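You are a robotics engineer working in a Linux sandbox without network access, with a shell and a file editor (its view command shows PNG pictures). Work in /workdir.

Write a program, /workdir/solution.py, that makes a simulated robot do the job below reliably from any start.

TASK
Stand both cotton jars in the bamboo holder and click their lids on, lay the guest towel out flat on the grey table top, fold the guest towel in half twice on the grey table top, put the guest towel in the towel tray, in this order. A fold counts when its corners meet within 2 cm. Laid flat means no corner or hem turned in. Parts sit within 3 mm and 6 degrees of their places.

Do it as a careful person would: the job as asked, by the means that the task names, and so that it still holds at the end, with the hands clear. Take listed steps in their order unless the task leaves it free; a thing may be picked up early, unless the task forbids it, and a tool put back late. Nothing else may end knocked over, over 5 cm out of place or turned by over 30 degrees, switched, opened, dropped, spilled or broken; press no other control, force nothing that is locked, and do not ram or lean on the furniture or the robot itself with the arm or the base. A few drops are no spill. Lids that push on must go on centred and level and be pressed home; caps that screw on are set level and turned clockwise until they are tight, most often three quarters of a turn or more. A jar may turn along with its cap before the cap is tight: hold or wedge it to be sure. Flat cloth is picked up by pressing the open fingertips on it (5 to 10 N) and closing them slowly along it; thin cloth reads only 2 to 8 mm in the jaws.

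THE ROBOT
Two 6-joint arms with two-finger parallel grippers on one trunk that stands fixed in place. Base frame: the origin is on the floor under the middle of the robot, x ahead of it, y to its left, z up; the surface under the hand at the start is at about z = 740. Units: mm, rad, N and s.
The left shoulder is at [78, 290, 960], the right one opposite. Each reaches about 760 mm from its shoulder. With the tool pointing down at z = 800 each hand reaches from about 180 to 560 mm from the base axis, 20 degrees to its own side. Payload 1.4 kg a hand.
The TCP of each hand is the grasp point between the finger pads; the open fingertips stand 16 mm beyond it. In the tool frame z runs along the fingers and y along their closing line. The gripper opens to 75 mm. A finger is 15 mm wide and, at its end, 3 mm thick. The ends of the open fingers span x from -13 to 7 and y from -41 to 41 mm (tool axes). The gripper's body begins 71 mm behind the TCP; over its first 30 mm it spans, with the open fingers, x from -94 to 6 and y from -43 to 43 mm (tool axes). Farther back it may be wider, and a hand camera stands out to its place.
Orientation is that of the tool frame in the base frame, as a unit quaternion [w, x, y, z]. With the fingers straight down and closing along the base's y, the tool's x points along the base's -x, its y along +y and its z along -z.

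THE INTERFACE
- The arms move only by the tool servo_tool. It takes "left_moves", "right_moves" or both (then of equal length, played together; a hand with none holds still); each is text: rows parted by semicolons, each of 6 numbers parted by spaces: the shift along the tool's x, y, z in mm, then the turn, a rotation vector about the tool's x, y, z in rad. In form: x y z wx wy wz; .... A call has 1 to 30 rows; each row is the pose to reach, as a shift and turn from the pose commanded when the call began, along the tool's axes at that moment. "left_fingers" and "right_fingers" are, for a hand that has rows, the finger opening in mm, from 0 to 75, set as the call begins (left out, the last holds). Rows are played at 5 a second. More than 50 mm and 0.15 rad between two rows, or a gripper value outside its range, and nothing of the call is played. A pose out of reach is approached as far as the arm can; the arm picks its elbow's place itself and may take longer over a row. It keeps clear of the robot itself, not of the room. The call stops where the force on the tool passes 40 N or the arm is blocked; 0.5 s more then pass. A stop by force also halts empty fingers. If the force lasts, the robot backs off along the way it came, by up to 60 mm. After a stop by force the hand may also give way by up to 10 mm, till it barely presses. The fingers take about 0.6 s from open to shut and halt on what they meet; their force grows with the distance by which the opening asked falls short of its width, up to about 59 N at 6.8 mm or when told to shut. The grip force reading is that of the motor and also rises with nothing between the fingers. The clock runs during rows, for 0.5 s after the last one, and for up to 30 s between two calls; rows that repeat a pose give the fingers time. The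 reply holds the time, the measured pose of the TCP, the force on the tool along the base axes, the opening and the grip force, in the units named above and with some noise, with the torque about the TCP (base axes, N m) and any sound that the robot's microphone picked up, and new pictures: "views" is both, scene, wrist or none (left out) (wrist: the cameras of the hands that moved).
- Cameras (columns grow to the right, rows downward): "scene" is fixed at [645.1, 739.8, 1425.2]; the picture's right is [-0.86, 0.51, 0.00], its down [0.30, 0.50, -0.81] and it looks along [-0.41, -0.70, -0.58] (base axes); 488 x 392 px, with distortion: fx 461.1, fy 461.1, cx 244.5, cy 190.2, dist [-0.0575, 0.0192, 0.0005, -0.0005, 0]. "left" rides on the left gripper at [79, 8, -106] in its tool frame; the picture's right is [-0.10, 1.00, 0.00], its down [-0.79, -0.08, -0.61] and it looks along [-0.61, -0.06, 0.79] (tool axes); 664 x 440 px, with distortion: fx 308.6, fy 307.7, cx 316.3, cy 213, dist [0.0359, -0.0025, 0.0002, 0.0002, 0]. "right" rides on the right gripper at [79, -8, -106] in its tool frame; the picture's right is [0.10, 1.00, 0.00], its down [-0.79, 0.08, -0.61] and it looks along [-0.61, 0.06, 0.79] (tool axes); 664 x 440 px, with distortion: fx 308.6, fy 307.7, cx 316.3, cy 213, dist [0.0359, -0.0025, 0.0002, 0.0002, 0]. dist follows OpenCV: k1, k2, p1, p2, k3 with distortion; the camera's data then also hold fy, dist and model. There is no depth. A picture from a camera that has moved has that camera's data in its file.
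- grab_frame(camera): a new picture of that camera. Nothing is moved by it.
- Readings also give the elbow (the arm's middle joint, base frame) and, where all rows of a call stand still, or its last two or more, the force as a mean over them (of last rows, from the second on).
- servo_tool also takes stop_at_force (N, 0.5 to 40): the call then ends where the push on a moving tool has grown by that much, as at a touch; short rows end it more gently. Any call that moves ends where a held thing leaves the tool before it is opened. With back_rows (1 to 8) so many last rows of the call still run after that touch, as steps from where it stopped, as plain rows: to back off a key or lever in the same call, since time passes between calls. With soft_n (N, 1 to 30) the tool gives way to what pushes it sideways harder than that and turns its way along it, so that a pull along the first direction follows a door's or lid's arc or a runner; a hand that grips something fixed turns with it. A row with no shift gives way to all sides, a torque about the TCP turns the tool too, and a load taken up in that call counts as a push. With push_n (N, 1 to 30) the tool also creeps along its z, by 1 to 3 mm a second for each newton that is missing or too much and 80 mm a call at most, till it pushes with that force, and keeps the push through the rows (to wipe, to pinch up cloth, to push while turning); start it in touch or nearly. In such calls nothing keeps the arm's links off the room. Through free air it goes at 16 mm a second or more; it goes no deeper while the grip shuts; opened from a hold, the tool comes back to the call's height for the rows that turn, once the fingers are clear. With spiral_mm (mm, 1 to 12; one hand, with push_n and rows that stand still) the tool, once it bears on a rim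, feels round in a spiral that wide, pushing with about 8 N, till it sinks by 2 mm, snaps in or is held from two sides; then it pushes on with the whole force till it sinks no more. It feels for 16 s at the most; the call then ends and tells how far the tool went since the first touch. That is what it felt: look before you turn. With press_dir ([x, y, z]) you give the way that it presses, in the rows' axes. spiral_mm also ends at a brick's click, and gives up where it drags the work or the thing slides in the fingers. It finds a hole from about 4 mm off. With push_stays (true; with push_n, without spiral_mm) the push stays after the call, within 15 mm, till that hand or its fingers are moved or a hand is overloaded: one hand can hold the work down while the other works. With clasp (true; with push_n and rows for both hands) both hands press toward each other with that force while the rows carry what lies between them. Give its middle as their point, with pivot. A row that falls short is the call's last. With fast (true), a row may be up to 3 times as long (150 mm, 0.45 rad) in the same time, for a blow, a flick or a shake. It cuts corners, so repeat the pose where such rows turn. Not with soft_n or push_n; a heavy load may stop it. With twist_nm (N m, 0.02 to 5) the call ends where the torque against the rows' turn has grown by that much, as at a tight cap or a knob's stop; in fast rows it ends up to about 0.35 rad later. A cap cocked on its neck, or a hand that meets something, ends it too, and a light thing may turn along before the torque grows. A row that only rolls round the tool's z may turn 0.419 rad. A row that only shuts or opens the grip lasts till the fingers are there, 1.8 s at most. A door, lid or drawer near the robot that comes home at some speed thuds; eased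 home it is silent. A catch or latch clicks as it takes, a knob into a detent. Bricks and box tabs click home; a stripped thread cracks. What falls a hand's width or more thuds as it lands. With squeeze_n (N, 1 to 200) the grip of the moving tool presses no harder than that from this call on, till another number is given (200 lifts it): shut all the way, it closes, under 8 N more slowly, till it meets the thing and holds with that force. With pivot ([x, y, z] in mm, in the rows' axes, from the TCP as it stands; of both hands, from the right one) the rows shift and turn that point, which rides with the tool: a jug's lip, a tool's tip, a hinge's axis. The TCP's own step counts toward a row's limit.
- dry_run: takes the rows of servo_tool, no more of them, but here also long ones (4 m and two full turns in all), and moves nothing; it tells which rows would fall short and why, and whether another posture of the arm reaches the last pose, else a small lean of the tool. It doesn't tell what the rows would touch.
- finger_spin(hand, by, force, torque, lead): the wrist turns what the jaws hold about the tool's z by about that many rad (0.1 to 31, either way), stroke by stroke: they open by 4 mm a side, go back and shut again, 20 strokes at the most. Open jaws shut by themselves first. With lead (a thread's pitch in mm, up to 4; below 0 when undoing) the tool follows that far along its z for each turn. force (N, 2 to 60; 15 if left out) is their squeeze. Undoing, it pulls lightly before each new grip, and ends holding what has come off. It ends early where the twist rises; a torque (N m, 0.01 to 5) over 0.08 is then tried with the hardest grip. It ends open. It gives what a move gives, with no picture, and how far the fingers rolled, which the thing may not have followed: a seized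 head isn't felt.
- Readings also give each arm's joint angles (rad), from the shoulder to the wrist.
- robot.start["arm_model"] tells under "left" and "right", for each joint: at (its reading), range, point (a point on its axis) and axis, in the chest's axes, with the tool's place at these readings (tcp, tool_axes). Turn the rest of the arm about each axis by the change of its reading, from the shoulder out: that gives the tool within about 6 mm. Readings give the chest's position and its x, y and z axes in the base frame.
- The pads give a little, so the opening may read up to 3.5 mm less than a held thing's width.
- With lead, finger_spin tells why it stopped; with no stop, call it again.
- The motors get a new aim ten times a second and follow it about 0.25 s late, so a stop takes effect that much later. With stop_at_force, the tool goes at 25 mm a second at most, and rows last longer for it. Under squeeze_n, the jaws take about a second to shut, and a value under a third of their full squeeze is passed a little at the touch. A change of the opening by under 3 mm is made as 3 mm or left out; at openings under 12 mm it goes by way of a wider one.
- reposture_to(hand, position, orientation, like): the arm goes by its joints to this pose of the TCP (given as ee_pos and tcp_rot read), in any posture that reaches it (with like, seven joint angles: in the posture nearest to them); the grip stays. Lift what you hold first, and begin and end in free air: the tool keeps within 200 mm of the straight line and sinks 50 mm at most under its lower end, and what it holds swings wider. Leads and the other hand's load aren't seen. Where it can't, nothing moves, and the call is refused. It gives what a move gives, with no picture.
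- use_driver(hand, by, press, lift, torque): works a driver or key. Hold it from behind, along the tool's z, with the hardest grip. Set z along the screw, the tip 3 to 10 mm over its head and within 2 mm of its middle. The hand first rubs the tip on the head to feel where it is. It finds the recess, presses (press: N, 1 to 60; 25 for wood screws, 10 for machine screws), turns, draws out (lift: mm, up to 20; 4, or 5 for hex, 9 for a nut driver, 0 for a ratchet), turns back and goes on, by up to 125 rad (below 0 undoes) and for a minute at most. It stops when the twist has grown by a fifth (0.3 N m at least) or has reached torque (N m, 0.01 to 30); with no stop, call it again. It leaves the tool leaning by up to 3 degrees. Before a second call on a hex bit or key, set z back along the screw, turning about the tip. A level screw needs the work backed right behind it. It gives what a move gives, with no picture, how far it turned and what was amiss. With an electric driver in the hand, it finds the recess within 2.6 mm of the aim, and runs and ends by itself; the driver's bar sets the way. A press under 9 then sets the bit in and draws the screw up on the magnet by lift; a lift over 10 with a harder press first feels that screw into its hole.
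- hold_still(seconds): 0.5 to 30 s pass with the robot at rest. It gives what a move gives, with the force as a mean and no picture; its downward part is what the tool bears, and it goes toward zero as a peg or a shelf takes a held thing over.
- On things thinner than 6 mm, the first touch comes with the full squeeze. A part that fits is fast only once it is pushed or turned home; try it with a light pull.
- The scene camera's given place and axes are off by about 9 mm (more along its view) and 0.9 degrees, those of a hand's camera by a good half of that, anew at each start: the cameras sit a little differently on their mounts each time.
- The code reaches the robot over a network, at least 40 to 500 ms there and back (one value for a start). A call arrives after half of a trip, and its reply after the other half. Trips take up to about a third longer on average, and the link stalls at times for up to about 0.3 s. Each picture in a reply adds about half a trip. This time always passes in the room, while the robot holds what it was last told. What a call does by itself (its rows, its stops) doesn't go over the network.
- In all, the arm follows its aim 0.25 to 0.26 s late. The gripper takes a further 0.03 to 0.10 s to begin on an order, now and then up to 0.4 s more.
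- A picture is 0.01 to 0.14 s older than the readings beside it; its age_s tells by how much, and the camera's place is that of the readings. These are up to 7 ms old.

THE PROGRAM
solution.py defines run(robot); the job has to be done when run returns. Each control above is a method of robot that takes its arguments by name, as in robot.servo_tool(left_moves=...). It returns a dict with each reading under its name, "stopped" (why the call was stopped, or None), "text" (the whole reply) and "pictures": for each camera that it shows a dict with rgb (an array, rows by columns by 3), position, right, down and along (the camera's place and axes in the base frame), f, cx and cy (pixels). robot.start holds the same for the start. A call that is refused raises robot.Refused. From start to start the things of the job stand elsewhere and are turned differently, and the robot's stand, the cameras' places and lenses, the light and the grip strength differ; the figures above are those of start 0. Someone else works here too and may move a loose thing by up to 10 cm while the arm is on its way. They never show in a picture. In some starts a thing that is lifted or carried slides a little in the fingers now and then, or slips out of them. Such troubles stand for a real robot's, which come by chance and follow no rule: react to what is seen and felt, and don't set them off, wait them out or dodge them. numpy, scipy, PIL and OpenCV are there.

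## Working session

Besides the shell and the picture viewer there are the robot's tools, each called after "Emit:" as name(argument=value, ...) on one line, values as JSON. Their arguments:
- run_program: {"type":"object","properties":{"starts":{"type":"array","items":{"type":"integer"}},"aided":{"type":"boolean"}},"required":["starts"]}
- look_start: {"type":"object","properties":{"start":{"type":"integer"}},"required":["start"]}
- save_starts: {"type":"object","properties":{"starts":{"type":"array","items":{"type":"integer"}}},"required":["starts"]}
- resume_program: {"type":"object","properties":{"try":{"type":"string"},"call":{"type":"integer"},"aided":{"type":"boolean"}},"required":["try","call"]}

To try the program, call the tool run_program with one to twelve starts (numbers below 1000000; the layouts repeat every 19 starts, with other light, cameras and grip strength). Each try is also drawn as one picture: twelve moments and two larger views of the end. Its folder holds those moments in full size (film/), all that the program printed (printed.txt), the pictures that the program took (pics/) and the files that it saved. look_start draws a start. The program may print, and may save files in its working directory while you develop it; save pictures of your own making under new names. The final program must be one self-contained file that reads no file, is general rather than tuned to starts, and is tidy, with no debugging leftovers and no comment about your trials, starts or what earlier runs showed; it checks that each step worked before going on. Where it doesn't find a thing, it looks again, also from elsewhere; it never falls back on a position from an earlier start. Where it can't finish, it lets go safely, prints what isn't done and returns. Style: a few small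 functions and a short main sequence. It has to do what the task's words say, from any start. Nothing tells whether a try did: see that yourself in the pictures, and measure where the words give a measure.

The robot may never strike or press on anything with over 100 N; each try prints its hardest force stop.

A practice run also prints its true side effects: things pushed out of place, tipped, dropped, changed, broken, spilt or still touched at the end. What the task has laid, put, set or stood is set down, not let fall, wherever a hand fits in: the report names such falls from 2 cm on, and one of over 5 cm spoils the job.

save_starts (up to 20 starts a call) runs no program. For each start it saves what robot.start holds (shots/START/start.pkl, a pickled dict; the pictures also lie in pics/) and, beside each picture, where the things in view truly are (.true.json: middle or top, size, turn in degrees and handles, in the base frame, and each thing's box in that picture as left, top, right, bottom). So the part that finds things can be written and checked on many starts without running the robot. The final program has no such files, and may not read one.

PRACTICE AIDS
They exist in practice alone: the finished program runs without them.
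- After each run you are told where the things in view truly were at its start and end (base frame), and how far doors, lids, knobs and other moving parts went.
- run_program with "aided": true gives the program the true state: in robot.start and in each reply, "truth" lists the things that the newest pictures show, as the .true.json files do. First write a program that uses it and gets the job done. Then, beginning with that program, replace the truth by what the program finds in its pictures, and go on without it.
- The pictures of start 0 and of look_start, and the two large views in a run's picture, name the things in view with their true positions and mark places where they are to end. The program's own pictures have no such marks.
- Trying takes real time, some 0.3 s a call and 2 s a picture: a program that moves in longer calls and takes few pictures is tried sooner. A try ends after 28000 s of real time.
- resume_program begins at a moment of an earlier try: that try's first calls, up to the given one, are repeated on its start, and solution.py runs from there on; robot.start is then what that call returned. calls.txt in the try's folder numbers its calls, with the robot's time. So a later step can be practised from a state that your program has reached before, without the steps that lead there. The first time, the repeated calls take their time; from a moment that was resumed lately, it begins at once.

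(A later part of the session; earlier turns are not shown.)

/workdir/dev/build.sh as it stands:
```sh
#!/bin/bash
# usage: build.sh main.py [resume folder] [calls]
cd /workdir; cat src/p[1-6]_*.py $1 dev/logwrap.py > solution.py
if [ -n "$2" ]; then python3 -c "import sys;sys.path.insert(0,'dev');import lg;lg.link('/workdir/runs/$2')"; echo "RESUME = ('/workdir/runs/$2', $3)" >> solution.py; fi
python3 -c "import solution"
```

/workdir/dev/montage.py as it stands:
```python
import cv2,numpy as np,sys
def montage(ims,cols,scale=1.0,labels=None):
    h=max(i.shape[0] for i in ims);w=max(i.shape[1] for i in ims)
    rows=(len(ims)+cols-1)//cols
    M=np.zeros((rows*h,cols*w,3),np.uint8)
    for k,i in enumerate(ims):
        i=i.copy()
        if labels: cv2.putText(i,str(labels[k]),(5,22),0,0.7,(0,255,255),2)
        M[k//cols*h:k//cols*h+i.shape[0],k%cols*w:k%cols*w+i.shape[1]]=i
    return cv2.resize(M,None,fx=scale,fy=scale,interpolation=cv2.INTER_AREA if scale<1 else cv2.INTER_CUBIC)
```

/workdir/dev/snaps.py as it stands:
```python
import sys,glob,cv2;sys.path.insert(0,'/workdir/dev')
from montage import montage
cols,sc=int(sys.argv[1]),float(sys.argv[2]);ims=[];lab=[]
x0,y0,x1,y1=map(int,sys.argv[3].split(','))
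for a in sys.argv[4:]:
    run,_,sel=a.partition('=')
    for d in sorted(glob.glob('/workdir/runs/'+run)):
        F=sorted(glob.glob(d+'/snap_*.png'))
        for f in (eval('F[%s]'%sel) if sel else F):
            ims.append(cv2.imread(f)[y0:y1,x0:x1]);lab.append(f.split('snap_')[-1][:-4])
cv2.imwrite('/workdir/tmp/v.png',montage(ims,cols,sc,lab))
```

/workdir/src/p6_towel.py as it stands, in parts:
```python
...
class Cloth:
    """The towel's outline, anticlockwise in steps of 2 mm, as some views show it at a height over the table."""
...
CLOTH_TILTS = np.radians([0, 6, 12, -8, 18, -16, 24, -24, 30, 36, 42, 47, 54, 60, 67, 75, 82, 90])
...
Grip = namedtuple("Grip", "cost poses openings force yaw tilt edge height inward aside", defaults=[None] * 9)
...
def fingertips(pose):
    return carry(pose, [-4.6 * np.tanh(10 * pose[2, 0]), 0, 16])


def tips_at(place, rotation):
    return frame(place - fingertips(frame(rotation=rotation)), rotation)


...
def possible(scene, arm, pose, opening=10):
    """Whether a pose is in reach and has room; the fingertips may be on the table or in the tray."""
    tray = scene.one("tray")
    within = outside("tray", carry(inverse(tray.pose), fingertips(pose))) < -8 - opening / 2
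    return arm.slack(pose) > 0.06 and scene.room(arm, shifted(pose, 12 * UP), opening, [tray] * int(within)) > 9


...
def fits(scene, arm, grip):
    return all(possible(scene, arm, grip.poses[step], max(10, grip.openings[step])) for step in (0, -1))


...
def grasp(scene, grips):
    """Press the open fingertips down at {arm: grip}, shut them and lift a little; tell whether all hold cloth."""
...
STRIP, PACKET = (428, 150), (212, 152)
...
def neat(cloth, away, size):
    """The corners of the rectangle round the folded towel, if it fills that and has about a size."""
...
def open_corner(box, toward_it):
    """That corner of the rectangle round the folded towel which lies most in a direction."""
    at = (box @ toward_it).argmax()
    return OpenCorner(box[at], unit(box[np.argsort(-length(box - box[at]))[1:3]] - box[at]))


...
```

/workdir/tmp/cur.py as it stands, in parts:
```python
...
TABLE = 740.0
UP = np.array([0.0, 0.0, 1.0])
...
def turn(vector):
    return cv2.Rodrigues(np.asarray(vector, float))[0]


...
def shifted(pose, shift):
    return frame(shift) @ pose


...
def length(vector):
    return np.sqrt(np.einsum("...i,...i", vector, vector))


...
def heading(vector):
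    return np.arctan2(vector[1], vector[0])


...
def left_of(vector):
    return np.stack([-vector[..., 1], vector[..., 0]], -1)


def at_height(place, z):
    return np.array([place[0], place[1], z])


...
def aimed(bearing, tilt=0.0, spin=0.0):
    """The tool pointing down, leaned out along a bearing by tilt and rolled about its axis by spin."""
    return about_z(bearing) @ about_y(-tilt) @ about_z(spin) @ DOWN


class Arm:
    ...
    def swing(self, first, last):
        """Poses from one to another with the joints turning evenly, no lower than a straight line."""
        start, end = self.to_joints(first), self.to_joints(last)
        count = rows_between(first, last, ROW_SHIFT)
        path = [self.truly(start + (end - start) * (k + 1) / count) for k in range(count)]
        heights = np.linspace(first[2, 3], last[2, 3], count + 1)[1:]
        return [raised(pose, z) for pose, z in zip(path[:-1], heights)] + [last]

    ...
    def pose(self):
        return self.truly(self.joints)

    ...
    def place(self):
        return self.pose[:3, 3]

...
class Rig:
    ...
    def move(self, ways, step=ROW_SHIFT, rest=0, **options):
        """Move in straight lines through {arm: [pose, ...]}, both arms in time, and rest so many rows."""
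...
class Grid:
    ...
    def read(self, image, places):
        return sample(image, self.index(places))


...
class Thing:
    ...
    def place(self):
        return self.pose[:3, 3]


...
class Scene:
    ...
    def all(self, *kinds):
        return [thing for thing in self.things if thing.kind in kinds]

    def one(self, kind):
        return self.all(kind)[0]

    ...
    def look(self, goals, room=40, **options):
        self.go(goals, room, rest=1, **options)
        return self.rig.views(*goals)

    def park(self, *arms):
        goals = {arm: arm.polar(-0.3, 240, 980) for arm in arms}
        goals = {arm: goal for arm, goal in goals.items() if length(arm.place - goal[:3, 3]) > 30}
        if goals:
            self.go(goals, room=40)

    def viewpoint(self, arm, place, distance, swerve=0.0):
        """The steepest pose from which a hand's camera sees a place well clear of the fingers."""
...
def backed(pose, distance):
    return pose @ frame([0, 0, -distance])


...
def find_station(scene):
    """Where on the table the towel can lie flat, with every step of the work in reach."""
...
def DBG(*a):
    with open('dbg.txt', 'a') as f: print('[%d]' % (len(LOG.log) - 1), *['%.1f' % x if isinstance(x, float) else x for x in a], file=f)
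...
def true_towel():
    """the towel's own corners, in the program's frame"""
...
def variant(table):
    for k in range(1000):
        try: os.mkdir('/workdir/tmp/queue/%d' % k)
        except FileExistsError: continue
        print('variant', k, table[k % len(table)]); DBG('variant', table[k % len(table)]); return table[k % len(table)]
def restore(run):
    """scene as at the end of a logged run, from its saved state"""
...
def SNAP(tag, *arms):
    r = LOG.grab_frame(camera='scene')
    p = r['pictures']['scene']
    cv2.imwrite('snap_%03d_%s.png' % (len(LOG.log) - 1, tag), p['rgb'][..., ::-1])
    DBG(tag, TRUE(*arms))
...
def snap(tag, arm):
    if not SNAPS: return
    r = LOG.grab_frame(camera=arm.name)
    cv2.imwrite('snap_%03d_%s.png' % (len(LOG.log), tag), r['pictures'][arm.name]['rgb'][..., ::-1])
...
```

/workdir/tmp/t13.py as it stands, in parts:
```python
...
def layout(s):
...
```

```bash
cd /workdir; cp tmp/src_ctx13/p6_towel.py src/p6_towel.py; cat > dev/e42.py <<'EOF'
def Q(tag, arm, along, hand):
    T = true_towel()[0][ORDER]; f = fingertips(arm.pose)
    M = np.array([along, hand * left_of(along)])
    P = np.c_[(T - T[0])[:, :2] @ M.T, T[:, 2] - TABLE]
    DBG('%-6s op %.1f z %3.0f end %s' % (tag, arm.opening, f[2] - TABLE, (M @ (T[0] - f)[:2]).round()), str(P.round().astype(int).tolist()).replace(' ', ''), 'max %.0f' % length(T[:, None, :2] - T[:, :2]).max())
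def rolled(place, inward, spin, tilt, roll):
    return tips_at(place, turn(at_height(-roll * left_of(inward), 0)) @ aimed(heading(inward) + spin, tilt))
def transfer(scene, corner, middle, lies, floor0, floor1, V):
    rig, arm = scene.rig, scene.rig.arms[1]; inward, across = corner.axes; hand = np.sign(left_of(inward) @ across)
    edge = corner.place + V['wide'] * across; found = None
    pin = at_height(edge + V['deep'] * inward, TABLE + floor0 + V['rise'] - 1.5); widths = np.maximum(V['ws'], 10); rolls = np.arcsin(np.minimum(V['rise'] / widths, V['most']))
    for tilt, spin, lie, less in itertools.product(CLOTH_TILTS[:7], (np.pi / 2, -np.pi / 2), lies, (1, .8, .6)):
        poses = [rolled(pin - w / 2 * at_height(np.cos(r) * inward, np.sin(r)), inward, spin, tilt, r) for w, r in zip(widths, rolls)]
        grip = Grip(0, poses, V['ws'], V['F'], heading(inward) + spin, tilt, edge, 16 + floor0, inward, V['wide'] * across)
        way = [rolled(at_height(middle - a * lie + hand * left_of(lie) * (V['wide'] - 76), TABLE + floor1 + h), lie, spin, tilt, r * rolls[-1] * less) for a, h, r in V['way']]
        if not found and fits(scene, arm, grip) and all(possible(scene, arm, p) for p in way): found = grip, way, lie, spin, less
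    if not found: DBG('no plan'); return None
    grip, way, lie, spin, less = found; DBG('plan', np.degrees(grip.tilt), spin, lie, less)
    Q('before', arm, inward, hand)
    grasp(scene, {arm: grip}); Q('lifted', arm, inward, hand); snap('l', arm)
    at = fingertips(arm.pose)[:2]
    rig.move({arm: [rolled(at_height(at + a * inward, TABLE + floor0 + h), inward, spin, grip.tilt, r * rolls[-1]) for a, h, r in V['up']]}, step=15, rest=2)
    Q('hang', arm, inward, hand); SNAP('h', arm)
    rig.move({arm: arm.swing(arm.aim, way[0])}, step=22, rest=4); Q('over', arm, lie, hand)
    rig.move({arm: way[1:3]}, step=12); Q('touch', arm, lie, hand)
    rig.move({arm: way[3:]}, step=10); Q('down', arm, lie, hand); SNAP('d', arm)
    n = way[-1][:3, 1] * np.sign(way[-1][2, 1]); last = shifted(way[-1], n * 11)
    rig.move({arm: [last]}, rest=2, fingers=32); Q('open', arm, lie, hand)
    rig.move({arm: [backed(last, 50), shifted(backed(last, 70), 20 * UP)]}, step=10); Q('end', arm, lie, hand)
    return lie, hand
def run(robot):
    global ORDER
    rig, scene = restore('052_start28'); V = dict(BASE, **variant(VARIANTS)); tray = scene.one('tray')
    box = np.array([[508.0, 37.0], [500.0, -177.0], [347.0, 43.0], [339.0, -171.0]])
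    corner = open_corner(box, np.array([1, -1.])); ORDER = np.argsort(true_towel()[0][:, 2]); scene.park(rig.arms[0])
    spots = [(tray.place[:2] + [20, 0], (tray.pose[:2, 1], -tray.pose[:2, 1]), 6), (np.array([420., -60]), (np.array([0, 1.]), np.array([1., 0])), 0)]
    floor = 0
    for k in range(V['n']):
        middle, lies, floor1 = spots[k % 2]
        got = transfer(scene, corner, middle, lies, floor, floor1, V)
        if got is None: break
        (lie, hand), floor = got, floor1
        view = scene.look({rig.arms[1]: scene.viewpoint(rig.arms[1], at_height(middle, TABLE), 360)}, room=60, fingers=75); snap('e', rig.arms[1])
        cloth = Cloth(view, middle, 12 + floor); corner = open_corner(cloth.box(lie), -lie - hand * left_of(lie)); neat(cloth, lie, PACKET)
        T = true_towel()[0][:, :2]
        if length(T[:, None] - T).max() > 45: break
BASE = dict(deep=45, wide=50, ws=[66, 52, 39, 27, 0], rise=17, most=0.66, F=7, n=1, up=[(20, 90, 0.7), (50, 160, 0.3), (70, 215, 0)],
            way=[(-112, 215, 0), (-108, 178, 0), (-50, 130, 0.3), (15, 75, 0.7), (55, 30, 1), (62, 9, 1)])
VARIANTS = [dict()]
EOF
rm -rf tmp/queue; mkdir tmp/queue; dev/build.sh dev/e42.py
```

```text
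(no output)
```

Emit:
resume_program(try="052_start28", call=146, aided=true)

```text
start 28: the program ran to its end; ended at 332 s after 1 calls; force stops 0; side effects: none; picture: runs/079_start28/film.png
truly, at the start (base frame, mm): bamboo holder middle [525.0, 292.0, 750.0], turned -91.0 degrees; cotton bud jar middle [339.0, 170.0, 775.0], turned 154.0 degrees; cotton pad jar middle [630.0, 260.0, 775.0], turned 59.0 degrees; bamboo lid middle [412.0, 359.0, 754.0], turned -68.0 degrees; bamboo lid middle [436.0, 237.0, 754.0], turned -45.0 degrees; guest towel middle [453.0, -78.0, 759.0], its own corners [[406.0, -113.0, 743.0], [519.0, -169.0, 743.0], [523.0, 89.0, 743.0], [333.0, -101.0, 762.0]], 35% lying open; grey table top top [588.0, -50.0, 740.0], turned -90.0 degrees; tray top [438.0, -425.0, 746.0], turned -90.0 degrees
truly, at the end (base frame, mm): bamboo holder middle [525.0, 291.0, 750.0], turned -91.0 degrees; cotton bud jar middle [526.0, 333.0, 783.0], turned -177.0 degrees; cotton pad jar middle [523.0, 247.0, 783.0], turned 56.0 degrees; bamboo lid middle [523.0, 247.0, 826.0], turned -84.0 degrees; bamboo lid middle [526.0, 333.0, 826.0], turned -31.0 degrees; guest towel middle [426.0, -67.0, 753.0], its own corners [[491.0, -164.0, 743.0], [489.0, -168.0, 748.0], [492.0, -171.0, 754.0], [495.0, -166.0, 759.0]], 27% lying open; grey table top top [588.0, -50.0, 740.0], turned -90.0 degrees; tray top [438.0, -425.0, 746.0], turned -90.0 degrees; towel tray middle [438.0, -425.0, 752.0], turned -90.0 degrees
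variant 0 {}
calls 2 clock 332.3 real 3
```

```bash
cd /workdir; cat runs/079*/dbg.txt | cut -c1-210
```

```text
[0] variant {}
[1] no plan
```

```bash
cd /workdir; cat > tmp/t21.py <<'EOF'
import sys;sys.path.insert(0,'/workdir/tmp');from t13 import *
import itertools
def rolled(place, inward, spin, tilt, roll):
    return S.tips_at(place, S.turn(S.at_height(-roll * S.left_of(inward), 0)) @ S.aimed(S.heading(inward) + spin, tilt))
def most(sc,arm,place,inward,op=10):
    out=[]
    for spin in (np.pi/2,-np.pi/2):
        best='--'
        for r in range(0,61,5):
            ts=[t for t in S.CLOTH_TILTS[:5] if S.possible(sc,arm,rolled(place,inward,spin,t,np.radians(r)),op)]
            if ts: best='%2d'%r
        out.append(best)
    return '/'.join(out)
S.DBG=lambda *a:None
for s in range(19):
    sc,tw=layout(s);arm=sc.rig.arms[1];tr=sc.one('tray');print('%2d'%s,tr.place[:2].round(),end=' ')
    for lie in (tr.pose[:2,1],-tr.pose[:2,1]):
        print('| lie',lie.round(1),*[most(sc,arm,S.at_height(tr.place[:2]-a*lie,755),lie) for a in (62,40)],end=' ')
    try:
        st=S.find_station(sc)
        for side in (1,-1):
            inward=side*S.left_of(st.away);p=st.middle-inward*(206-140-45)+st.away*(-5)
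            print('| pick',side,p.round(),most(sc,arm,S.at_height(p,752),inward,27),end=' ')
    except S.Failed: pass
    print()
EOF
timeout 500 python3 tmp/t21.py
```

```text
 0 [ 388. -475.] | lie [1. 0.]  5/60 50/60 | lie [-1. -0.] 25/25 25/30 | pick 1 [ 440. -151.] --/60 | pick -1 [ 440. -109.] 45/-- 
 1 [   9. -540.] | lie [ 0.7 -0.7] --/15 --/20 | lie [-0.7  0.7] 55/55 60/60 | pick 1 [ 395. -286.] --/60 | pick -1 [ 395. -244.] 60/-- 
 2 [ 388. -475.] | lie [1. 0.]  5/60 50/60 | lie [-1. -0.] 25/25 25/30 | pick 1 [ 410. -151.] --/60 | pick -1 [ 410. -109.] 50/-- 
 3 [   9. -540.] | lie [ 0.7 -0.7] --/15 --/20 | lie [-0.7  0.7] 55/55 60/60 
 4 [ 388. -575.] | lie [1. 0.] --/60 --/60 | lie [-1. -0.] 15/20 20/25 | pick 1 [ 425. -151.] --/60 | pick -1 [ 425. -109.] 50/-- 
 5 [ 338. -325.] | lie [1. 0.] 25/25 30/30 | lie [-1. -0.] 30/30 35/35 | pick 1 [410.  -1.] --/60 | pick -1 [410.  41.] 15/-- 
 6 [ 338. -275.] | lie [1. 0.] 25/25 30/30 | lie [-1. -0.] 30/30 35/35 | pick 1 [425.  89.] --/60 | pick -1 [425. 131.] --/-- 
 7 [ 388. -475.] | lie [1. 0.]  5/60 50/60 | lie [-1. -0.] 25/25 25/30 | pick 1 [ 410. -151.] --/60 | pick -1 [ 410. -109.] 50/-- 
 8 [  45. -504.] | lie [ 0.7 -0.7] --/-- --/ 0 | lie [-0.7  0.7] 55/55 60/60 | pick 1 [ 429. -422.] --/50 | pick -1 [ 421. -380.] 60/-- 
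 9 [ 438. -425.] | lie [1. 0.] 55/60 60/60 | lie [-1. -0.] 15/15 20/20 | pick 1 [440. -76.] --/60 | pick -1 [440. -34.] 25/-- 
10 [ 338. -375.] | lie [1. 0.] 25/30 30/35 | lie [-1. -0.] 30/35 35/35 | pick 1 [425. -46.] --/60 | pick -1 [425.  -4.] 25/-- 
11 [ 388. -375.] | lie [1. 0.] 35/40 45/60 | lie [-1. -0.] 25/25 25/30 | pick 1 [425. -31.] --/60 | pick -1 [425.  11.] 20/-- 
12 [ 388. -325.] | lie [1. 0.] 35/40 45/55 | lie [-1. -0.] 25/25 25/25 | pick 1 [440.  14.] --/60 | pick -1 [440.  56.]  5/-- 
13 [ 388. -475.] | lie [1. 0.]  5/60 50/60 | lie [-1. -0.] 25/25 25/30 | pick 1 [ 425. -136.] --/60 | pick -1 [425. -94.] 45/-- 
14 [ 388. -475.] | lie [1. 0.]  5/60 50/60 | lie [-1. -0.] 25/25 25/30 | pick 1 [ 425. -106.] --/60 | pick -1 [425. -64.] 40/-- 
15 [ 438. -525.] | lie [1. 0.] 60/60 60/60 | lie [-1. -0.] 10/10 15/15 | pick 1 [410.  44.] --/60 | pick -1 [410.  86.]  5/-- 
16 [ 438. -625.] | lie [1. 0.] --/60 --/60 | lie [-1. -0.] --/--  0/-- | pick 1 [ 425. -256.] --/60 | pick -1 [ 425. -214.] 60/-- 
17 [ 388. -375.] | lie [1. 0.] 35/40 45/60 | lie [-1. -0.] 25/25 25/30 | pick 1 [440.  -1.] --/60 | pick -1 [440.  41.] 10/-- 
18 [ 338. -275.] | lie [1. 0.] 25/25 30/30 | lie [-1. -0.] 30/30 35/35 | pick 1 [425.  89.] --/60 | pick -1 [425. 131.] --/-- 
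```

```bash
cd /workdir; python3 - <<'EOF'
p='dev/e42.py';s=open(p).read()
s=s.replace("way = [rolled(at_height(middle - a * lie + hand * left_of(lie) * (V['wide'] - 76), TABLE + floor1 + h), lie, spin, tilt, r * rolls[-1] * less) for a, h, r in V['way']]",
"way = [[rolled(at_height(middle - a * lie + hand * left_of(lie) * (V['wide'] - 76), TABLE + floor1 + h), lie, spin, tilt, r * rolls[-1] * less + more) for more in (0, 0.15, 0.3, 0.45)] for a, h, r in V['way']]\n        way = [next((p for p in ps if possible(scene, arm, p)), ps[0]) for ps in way]\n        if tilt == 0 and less == 1: DBG(spin, lie, fits(scene, arm, grip), [possible(scene, arm, p) for p in way])")
open(p,'w').write(s)
EOF
rm -rf tmp/queue; mkdir tmp/queue; dev/build.sh dev/e42.py
```

```text
(no output)
```

Emit:
resume_program(try="052_start28", call=146, aided=true)

```text
start 28: the program ran to its end; ended at 373 s after 22 calls; force stops 0; side effects: none; picture: runs/080_start28/film.png
truly, at the start (base frame, mm): bamboo holder middle [525.0, 292.0, 750.0], turned -91.0 degrees; cotton bud jar middle [339.0, 170.0, 775.0], turned 154.0 degrees; cotton pad jar middle [630.0, 260.0, 775.0], turned 59.0 degrees; bamboo lid middle [412.0, 359.0, 754.0], turned -68.0 degrees; bamboo lid middle [436.0, 237.0, 754.0], turned -45.0 degrees; guest towel middle [453.0, -78.0, 759.0], its own corners [[406.0, -113.0, 743.0], [519.0, -169.0, 743.0], [523.0, 89.0, 743.0], [333.0, -101.0, 762.0]], 35% lying open; grey table top top [588.0, -50.0, 740.0], turned -90.0 degrees; tray top [438.0, -425.0, 746.0], turned -90.0 degrees
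truly, at the end (base frame, mm): bamboo holder middle [525.0, 291.0, 750.0], turned -91.0 degrees; cotton bud jar middle [526.0, 333.0, 783.0], turned -177.0 degrees; cotton pad jar middle [523.0, 247.0, 783.0], turned 56.0 degrees; bamboo lid middle [523.0, 247.0, 826.0], turned -84.0 degrees; bamboo lid middle [526.0, 333.0, 826.0], turned -31.0 degrees; guest towel middle [476.0, -432.0, 761.0], its own corners [[380.0, -477.0, 749.0], [380.0, -480.0, 754.0], [365.0, -479.0, 750.0], [362.0, -486.0, 760.0]], 26% lying open; grey table top top [588.0, -50.0, 740.0], turned -90.0 degrees; tray top [438.0, -425.0, 746.0], turned -90.0 degrees; towel tray middle [438.0, -425.0, 752.0], turned -90.0 degrees
variant 0 {}
calls 23 clock None real 121
```

```bash
cd /workdir; cat runs/080*/dbg.txt | cut -c1-210
```

```text
[0] variant {}
[1] 1.6 [-1.  0.] False [np.True_, np.True_, np.True_, np.False_, np.False_, np.False_]
[1] 1.6 [ 1. -0.] False [np.True_, np.True_, np.True_, np.True_, np.True_, np.True_]
[1] -1.6 [-1.  0.] True [np.True_, np.True_, np.True_, np.False_, np.False_, np.False_]
[1] -1.6 [ 1. -0.] True [np.True_, np.True_, np.True_, np.True_, np.True_, np.True_]
[1] plan 0.0 -1.6 [ 1. -0.] 1
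[1] before op 75.2 z 236 end [  11. -144.] [[0,0,3],[-4,2,8],[-7,-1,14],[-2,-4,19]] max 7
[3] aim right [ 5.1 -0.2] corner [ 500. -177.]
[10] lifted right tilt 15 rest 1 op 9.6 [[475,-143,761],[476,-143,766],[480,-148,783],[485,-158,800]] 0.25 r[448,-133,775]
[10] lifted op 9.6 z  35 end [ -9. -27.] [[0,0,21],[0,-1,26],[-5,-5,43],[-15,-10,60]] max 18
[12] hang   op 8.8 z 178 end [-15. -29.] [[0,0,178],[10,0,178],[7,-3,194],[10,-9,211]] max 13
[13] h [[481,-90,918],[482,-80,918],[485,-83,934],[491,-81,951]] 0.11 r[453,-75,918]
[14] over   op 8.0 z 226 end [-21. -20.] [[0,0,220],[11,-4,222],[10,-7,241],[3,-20,259]] max 20
[15] touch  op 8.0 z 139 end [-20. -19.] [[0,0,138],[10,-3,138],[12,-6,156],[9,-19,174]] max 21
[16] down   op 8.0 z  21 end [-16. -19.] [[0,0,9],[6,-3,14],[0,-5,32],[-12,-19,46]] max 24
[17] d [[377,-471,749],[383,-474,754],[377,-476,772],[365,-490,786]] 0.24 r[393,-452,761]
[18] open   op 32.0 z  22 end [-20. -23.] [[0,0,9],[2,-5,13],[-5,-1,25],[-13,-13,47]] max 18
[19] end    op 32.0 z  93 end [ 22. -26.] [[0,0,9],[0,-3,14],[-15,-2,10],[-18,-9,20]] max 20
[22] box [[598.0, -379.0], [567.0, -534.0], [384.0, -337.0], [353.0, -492.0]] [218.3 157.7] fill 0.94 REL [[0,0,9],[0,-3,14],[-15,-2,10],[-18,-9,20]] short 3 8 long 15 20 diag 15 19 open 0.26
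```

```bash
cd /workdir; sed -i "s/^VARIANTS = .*/VARIANTS = [dict(rise=12.5, F=8, n=3)]/; s/tray.place\[:2\] + \[20, 0\]/tray.place[:2] + [5, 0]/" dev/e42.py; sed -i "/if tilt == 0 and less == 1/d" dev/e42.py; rm -rf tmp/queue; mkdir tmp/queue; dev/build.sh dev/e42.py; python3 dev/snaps.py 4 0.8 0,0,664,440 '080*'
```

```text
(no output)
```

Emit:
resume_program(try="052_start28", call=146, aided=true)

```text
start 28: the program ran to its end; ended at 415 s after 44 calls; force stops 0; side effects: none; picture: runs/081_start28/film.png
truly, at the start (base frame, mm): bamboo holder middle [525.0, 292.0, 750.0], turned -91.0 degrees; cotton bud jar middle [339.0, 170.0, 775.0], turned 154.0 degrees; cotton pad jar middle [630.0, 260.0, 775.0], turned 59.0 degrees; bamboo lid middle [412.0, 359.0, 754.0], turned -68.0 degrees; bamboo lid middle [436.0, 237.0, 754.0], turned -45.0 degrees; guest towel middle [453.0, -78.0, 759.0], its own corners [[406.0, -113.0, 743.0], [519.0, -169.0, 743.0], [523.0, 89.0, 743.0], [333.0, -101.0, 762.0]], 35% lying open; grey table top top [588.0, -50.0, 740.0], turned -90.0 degrees; tray top [438.0, -425.0, 746.0], turned -90.0 degrees
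truly, at the end (base frame, mm): bamboo holder middle [525.0, 291.0, 750.0], turned -91.0 degrees; cotton bud jar middle [526.0, 333.0, 783.0], turned -177.0 degrees; cotton pad jar middle [523.0, 247.0, 783.0], turned 56.0 degrees; bamboo lid middle [523.0, 247.0, 826.0], turned -84.0 degrees; bamboo lid middle [526.0, 333.0, 826.0], turned -31.0 degrees; guest towel middle [446.0, -59.0, 755.0], its own corners [[477.0, -175.0, 747.0], [375.0, -124.0, 743.0], [333.0, -127.0, 743.0], [338.0, -134.0, 744.0]], 29% lying open; grey table top top [588.0, -50.0, 740.0], turned -90.0 degrees; tray top [438.0, -425.0, 746.0], turned -90.0 degrees; towel tray middle [438.0, -425.0, 752.0], turned -90.0 degrees
variant 0 {'rise': 12.5, 'F': 8, 'n': 3}
calls 45 clock None real 251
```

```bash
cd /workdir; cat runs/081*/dbg.txt | cut -c1-210; python3 dev/snaps.py 4 0.7 0,0,664,440 '080*' '081*'
```

```text
[0] variant {'rise': 12.5, 'F': 8, 'n': 3}
[1] plan 0.0 -1.6 [ 1. -0.] 1
[1] before op 75.2 z 236 end [  11. -144.] [[0,0,3],[-4,2,8],[-7,-1,14],[-2,-4,19]] max 7
[3] aim right [ 5.  -0.2] corner [ 500. -177.]
[7] JAM 2 stopped in row 1 (right hand): the held thing left the tool; the comma
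[11] lifted right tilt 11 rest 0 op 9.6 [[478,-146,762],[476,-146,768],[482,-141,769],[483,-157,796]] 0.25 r[446,-132,768]
[11] lifted op 9.6 z  28 end [-13. -33.] [[0,0,22],[0,2,28],[5,-4,29],[-11,-5,56]] max 16
[13] hang   op 10.0 z 183 end [-12. -35.] [[0,0,184],[1,4,190],[6,-2,188],[9,-4,219]] max 11
[14] h [[483,-85,924],[479,-84,930],[485,-79,928],[487,-76,959]] 0.11 r[448,-72,923]
[15] over   op 8.4 z 222 end [-12. -31.] [[0,0,215],[-1,6,220],[3,1,225],[-5,-9,255]] max 16
[16] touch  op 8.4 z 138 end [-12. -29.] [[0,0,132],[-1,6,139],[4,1,142],[2,-11,172]] max 17
[17] down   op 8.4 z  22 end [-15. -26.] [[0,0,11],[-2,6,15],[6,0,22],[-13,-12,47]] max 22
[18] d [[360,-478,751],[358,-472,755],[366,-478,762],[347,-490,787]] 0.24 r[375,-452,762]
[19] open   op 32.4 z  22 end [-19. -29.] [[0,0,9],[-3,4,13],[-2,0,18],[-17,-9,44]] max 19
[20] end    op 32.4 z  94 end [ 17. -29.] [[0,0,9],[-2,3,14],[-16,3,10],[-16,-6,22]] max 17
[23] box [[576.0, -374.0], [549.0, -529.0], [363.0, -337.0], [336.0, -492.0]] [216.  157.1] fill 0.91 REL [[0,0,9],[-2,3,14],[-16,3,10],[-16,-6,22]] short 4 9 long 14 17 diag 16 17 open 0.26
[23] plan 0.0 1.6 [1. 0.] 1
[23] before op 74.4 z 192 end [-54. -76.] [[0,0,9],[-2,3,14],[-16,0,10],[-15,-9,22]] max 17
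[25] aim right [ 3.3 -5.2] corner [ 336.4 -492. ]
[32] lifted right tilt 11 rest 3 op 8.8 [[357,-481,760],[358,-477,770],[348,-482,772],[348,-493,799]] 0.24 r[379,-448,778]
[32] lifted op 8.8 z  38 end [-16. -36.] [[0,0,20],[0,4,30],[-9,-2,32],[-7,-13,59]] max 19
[34] hang   op 7.6 z 220 end [  8. -82.] [[0,0,70],[-24,48,217],[-30,44,229],[-6,31,249]] max 53
[35] h [[451,-536,809],[428,-490,957],[422,-493,969],[443,-509,989]] 0.1 r[450,-459,960]
[36] over   op 7.6 z 210 end [ 32. -68.] [[0,0,48],[-47,33,200],[-56,30,211],[-42,17,238]] max 64
[37] touch  op 7.2 z 132 end [ 11. -86.] [[0,0,10],[-28,51,123],[-35,47,137],[-15,35,161]] max 59
[38] down   op 7.2 z  12 end [112. -91.] [[0,0,7],[-106,54,2],[-133,54,3],[-133,41,26]] max 143
[39] d [[471,-176,747],[365,-123,742],[338,-123,743],[338,-136,766]] 0.28 r[359,-85,752]
[40] open   op 32.4 z  16 end [107. -90.] [[0,0,7],[-103,53,3],[-136,51,3],[-135,39,17]] max 145
[41] end    op 32.4 z  88 end [152. -92.] [[0,0,7],[-102,52,3],[-144,49,3],[-139,42,4]] max 152
[44] box [[533.0, 40.0], [562.0, -159.0], [312.0, 8.0], [340.0, -191.0]] [223.4 200.9] fill 0.75 REL [[102,-52,7],[0,0,3],[-42,-3,3],[-37,-10,4]] short 114 9 long 42 145 diag 152 38 open 0.29
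```

View /workdir/tmp/v.png

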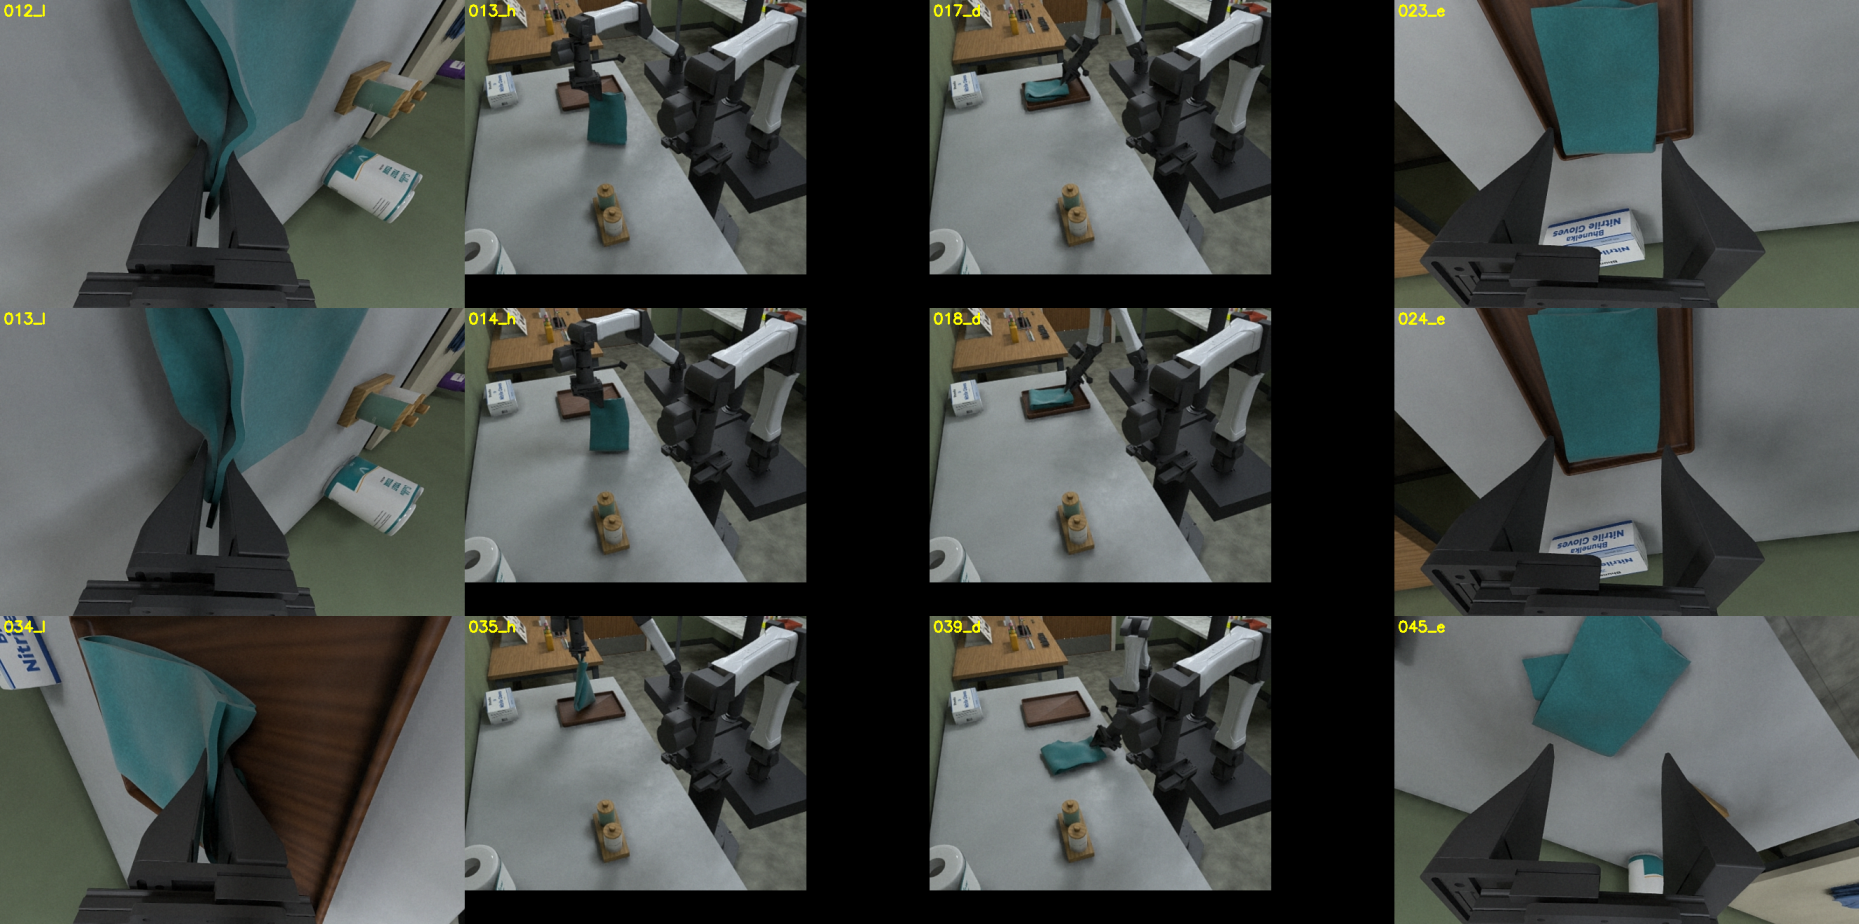

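```bash
cd /workdir; sed -i "s/^VARIANTS = .*/VARIANTS = [dict(rise=12.5, F=8, n=3, deep=58, ws=[75, 60, 46, 33, 22, 0], way=[(-97, 205, 0), (-93, 168, 0), (-45, 125, 0.2), (10, 72, 0.5), (45, 30, 0.6), (50, 9, 0.6)])]/" dev/e42.py; rm -rf tmp/queue; mkdir tmp/queue; dev/build.sh dev/e42.py
```

```text
(no output)
```

Emit:
resume_program(try="052_start28", call=146, aided=true)

```text
start 28: the program ran to its end; ended at 372 s after 23 calls; force stops 0; side effects: none; picture: runs/082_start28/film.png
truly, at the start (base frame, mm): bamboo holder middle [525.0, 292.0, 750.0], turned -91.0 degrees; cotton bud jar middle [339.0, 170.0, 775.0], turned 154.0 degrees; cotton pad jar middle [630.0, 260.0, 775.0], turned 59.0 degrees; bamboo lid middle [412.0, 359.0, 754.0], turned -68.0 degrees; bamboo lid middle [436.0, 237.0, 754.0], turned -45.0 degrees; guest towel middle [453.0, -78.0, 759.0], its own corners [[406.0, -113.0, 743.0], [519.0, -169.0, 743.0], [523.0, 89.0, 743.0], [333.0, -101.0, 762.0]], 35% lying open; grey table top top [588.0, -50.0, 740.0], turned -90.0 degrees; tray top [438.0, -425.0, 746.0], turned -90.0 degrees
truly, at the end (base frame, mm): bamboo holder middle [525.0, 291.0, 750.0], turned -91.0 degrees; cotton bud jar middle [526.0, 333.0, 783.0], turned -177.0 degrees; cotton pad jar middle [523.0, 247.0, 783.0], turned 56.0 degrees; bamboo lid middle [523.0, 247.0, 826.0], turned -84.0 degrees; bamboo lid middle [526.0, 333.0, 826.0], turned -31.0 degrees; guest towel middle [437.0, -426.0, 762.0], its own corners [[529.0, -365.0, 750.0], [537.0, -373.0, 750.0], [541.0, -377.0, 754.0], [537.0, -371.0, 766.0]], 25% lying open; grey table top top [588.0, -50.0, 740.0], turned -90.0 degrees; tray top [438.0, -425.0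, 746.0], turned -90.0 degrees; towel tray middle [438.0, -425.0, 752.0], turned -90.0 degrees
variant 0 {'rise': 12.5, 'F': 8, 'n': 3, 'deep': 58, 'ws': [75, 60, 46, 33, 22, 0], 'way': [(-97, 205, 0), (-93, 168, 0), (-45, 125, 0.2), (10, 72, 0.5), (45, 30, 0.6), (50, 9, 0.6)]}
calls 24 clock None real 120
```

```bash
cd /workdir; cat runs/082*/dbg.txt | cut -c1-210 | grep -v " [hd] \[\|touch\|over"
```

```text
[0] variant {'rise': 12.5, 'F': 8, 'n': 3, 'deep': 58, 'ws': [75, 60, 46, 33, 22, 0], 'way': [(-97, 205, 0), (-93, 168, 0), (-45, 125, 0.2), (10, 72, 0.5), (45, 30, 0.6), (50, 9, 0.6)]}
[1] plan 0.0 -1.6 [-1.  0.] 0.6
[1] before op 75.2 z 236 end [  11. -144.] [[0,0,3],[-4,2,8],[-7,-1,14],[-2,-4,19]] max 7
[3] aim right [ 4.8 -0.2] corner [ 500. -177.]
[11] lifted right tilt 10 rest 1 op 13.2 [[480,-123,765],[482,-130,772],[477,-155,802],[483,-150,806]] 0.25 r[450,-119,770]
[11] lifted op 13.2 z  30 end [ -3. -31.] [[0,0,25],[-7,-2,32],[-32,2,62],[-27,-4,66]] max 32
[13] hang   op 12.0 z 177 end [ -5. -31.] [[0,0,174],[-2,-3,187],[-7,3,226],[0,-4,225]] max 10
[17] down   op 11.2 z  25 end [ -3. -31.] [[0,0,17],[-4,-6,34],[-11,4,74],[-8,-2,71]] max 12
[19] open   op 32.0 z  18 end [ -2. -31.] [[0,0,11],[-15,-4,23],[-22,-7,56],[-2,-10,67]] max 23
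[20] end    op 32.0 z  73 end [-34. -36.] [[0,0,14],[-6,8,11],[17,3,72],[22,0,74]] max 29
[23] box [[336.0, -489.0], [364.0, -336.0], [528.0, -525.0], [557.0, -371.0]] [196.1 156.1] fill 0.91 REL [[0,0,10],[8,-8,10],[12,-12,14],[8,-6,26]] short 11 7 long 6 10 diag 17 2 open 0.25
[23] no plan
```

```bash
cd /workdir; cat dev/lg.py | head -30; ls runs/078_start28/pics | head -40 | tr '\n' ' '; grep -n "" runs/078_start28/calls.txt | sed -n 135,160p | cut -c1-150
```

```text
import pickle,glob,os,cv2,numpy as np,sys
sys.path.insert(0,'/workdir/dev')
from montage import montage
def link(folder):
    """names the picture files in a log"""
    f=folder+'/log.pkl';L=pickle.load(open(f,'rb'));todo=[p for _,_,r in L for p in (r.get('pictures') or {}).values() if 'file' not in p]
    if todo:
        S={int(cv2.imread(g)[::7,::7].sum()):os.path.basename(g) for g in glob.glob(folder+'/pics/*.png')}
        for p in todo: p['file']=S.get(p['sum'])
        pickle.dump(L,open(f,'wb'))
    return L
def rgb(folder,p): return cv2.imread(folder+'/pics/'+p['file'])[...,::-1].copy()
if __name__=='__main__':
    cols=int(sys.argv[1]);sc=float(sys.argv[2]);ims=[];lab=[]
    for a in sys.argv[3:]:
        run,idx=a.split('=',1);F='/workdir/runs/'+run;L=link(F)
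        P=[(i,c,p) for i,(_,_,r) in enumerate(L) for c,p in (r.get('pictures') or {}).items()]
        for i,c,p in P:
            if eval(idx or '1'): ims.append(rgb(F,p)[...,::-1]);lab.append('%s:%d%s'%(run.split('start')[-1],i,c[0]))
    cv2.imwrite('/workdir/tmp/v.png',montage(ims,cols,sc,lab))
159_left.json 159_left.png 159_right.json 159_right.png 166_left.json 166_left.png 166_right.json 166_right.png 170_right.json 170_right.png 180_right.json 180_right.png 182_right.json 182_right.png 184_right.json 184_right.png 190_left.json 190_left.png 190_right.json 190_right.png 193_right.json 193_right.png 227_left.json 227_left.png 227_right.json 227_right.png 135:135 310.2 s servo_tool
136:136 312.6 s servo_tool
137:137 313.4 s servo_tool
138:138 315.5 s servo_tool
139:139 316.3 s servo_tool
140:140 317.5 s servo_tool
141:141 319.1 s servo_tool
142:142 320.7 s servo_tool
143:143 322.5 s servo_tool
144:144 323.6 s servo_tool
145:145 327.0 s servo_tool
146:146 327.8 s servo_tool
147:147 330.9 s servo_tool
148:148 331.7 s servo_tool
149:149 333.5 s servo_tool
150:150 334.3 s servo_tool
151:151 336.4 s servo_tool
152:152 342.4 s servo_tool
153:153 344.9 s servo_tool
154:154 349.1 s servo_tool
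155:155 349.9 s servo_tool
156:156 353.3 s servo_tool
157:157 355.9 s servo_tool
158:158 356.7 s servo_tool
159:159 359.9 s servo_tool
160:160 361.9 s servo_tool
```

```bash
cd /workdir; python3 - <<'EOF'
import sys;sys.path.insert(0,'dev')
import cv2
from montage import montage
F=['170_right','180_right','182_right','184_right','190_right','193_right']
cv2.imwrite('tmp/v.png',montage([cv2.imread('runs/078_start28/pics/%s.png'%f) for f in F],3,0.95,F))
EOF
```

```text
(no output)
```

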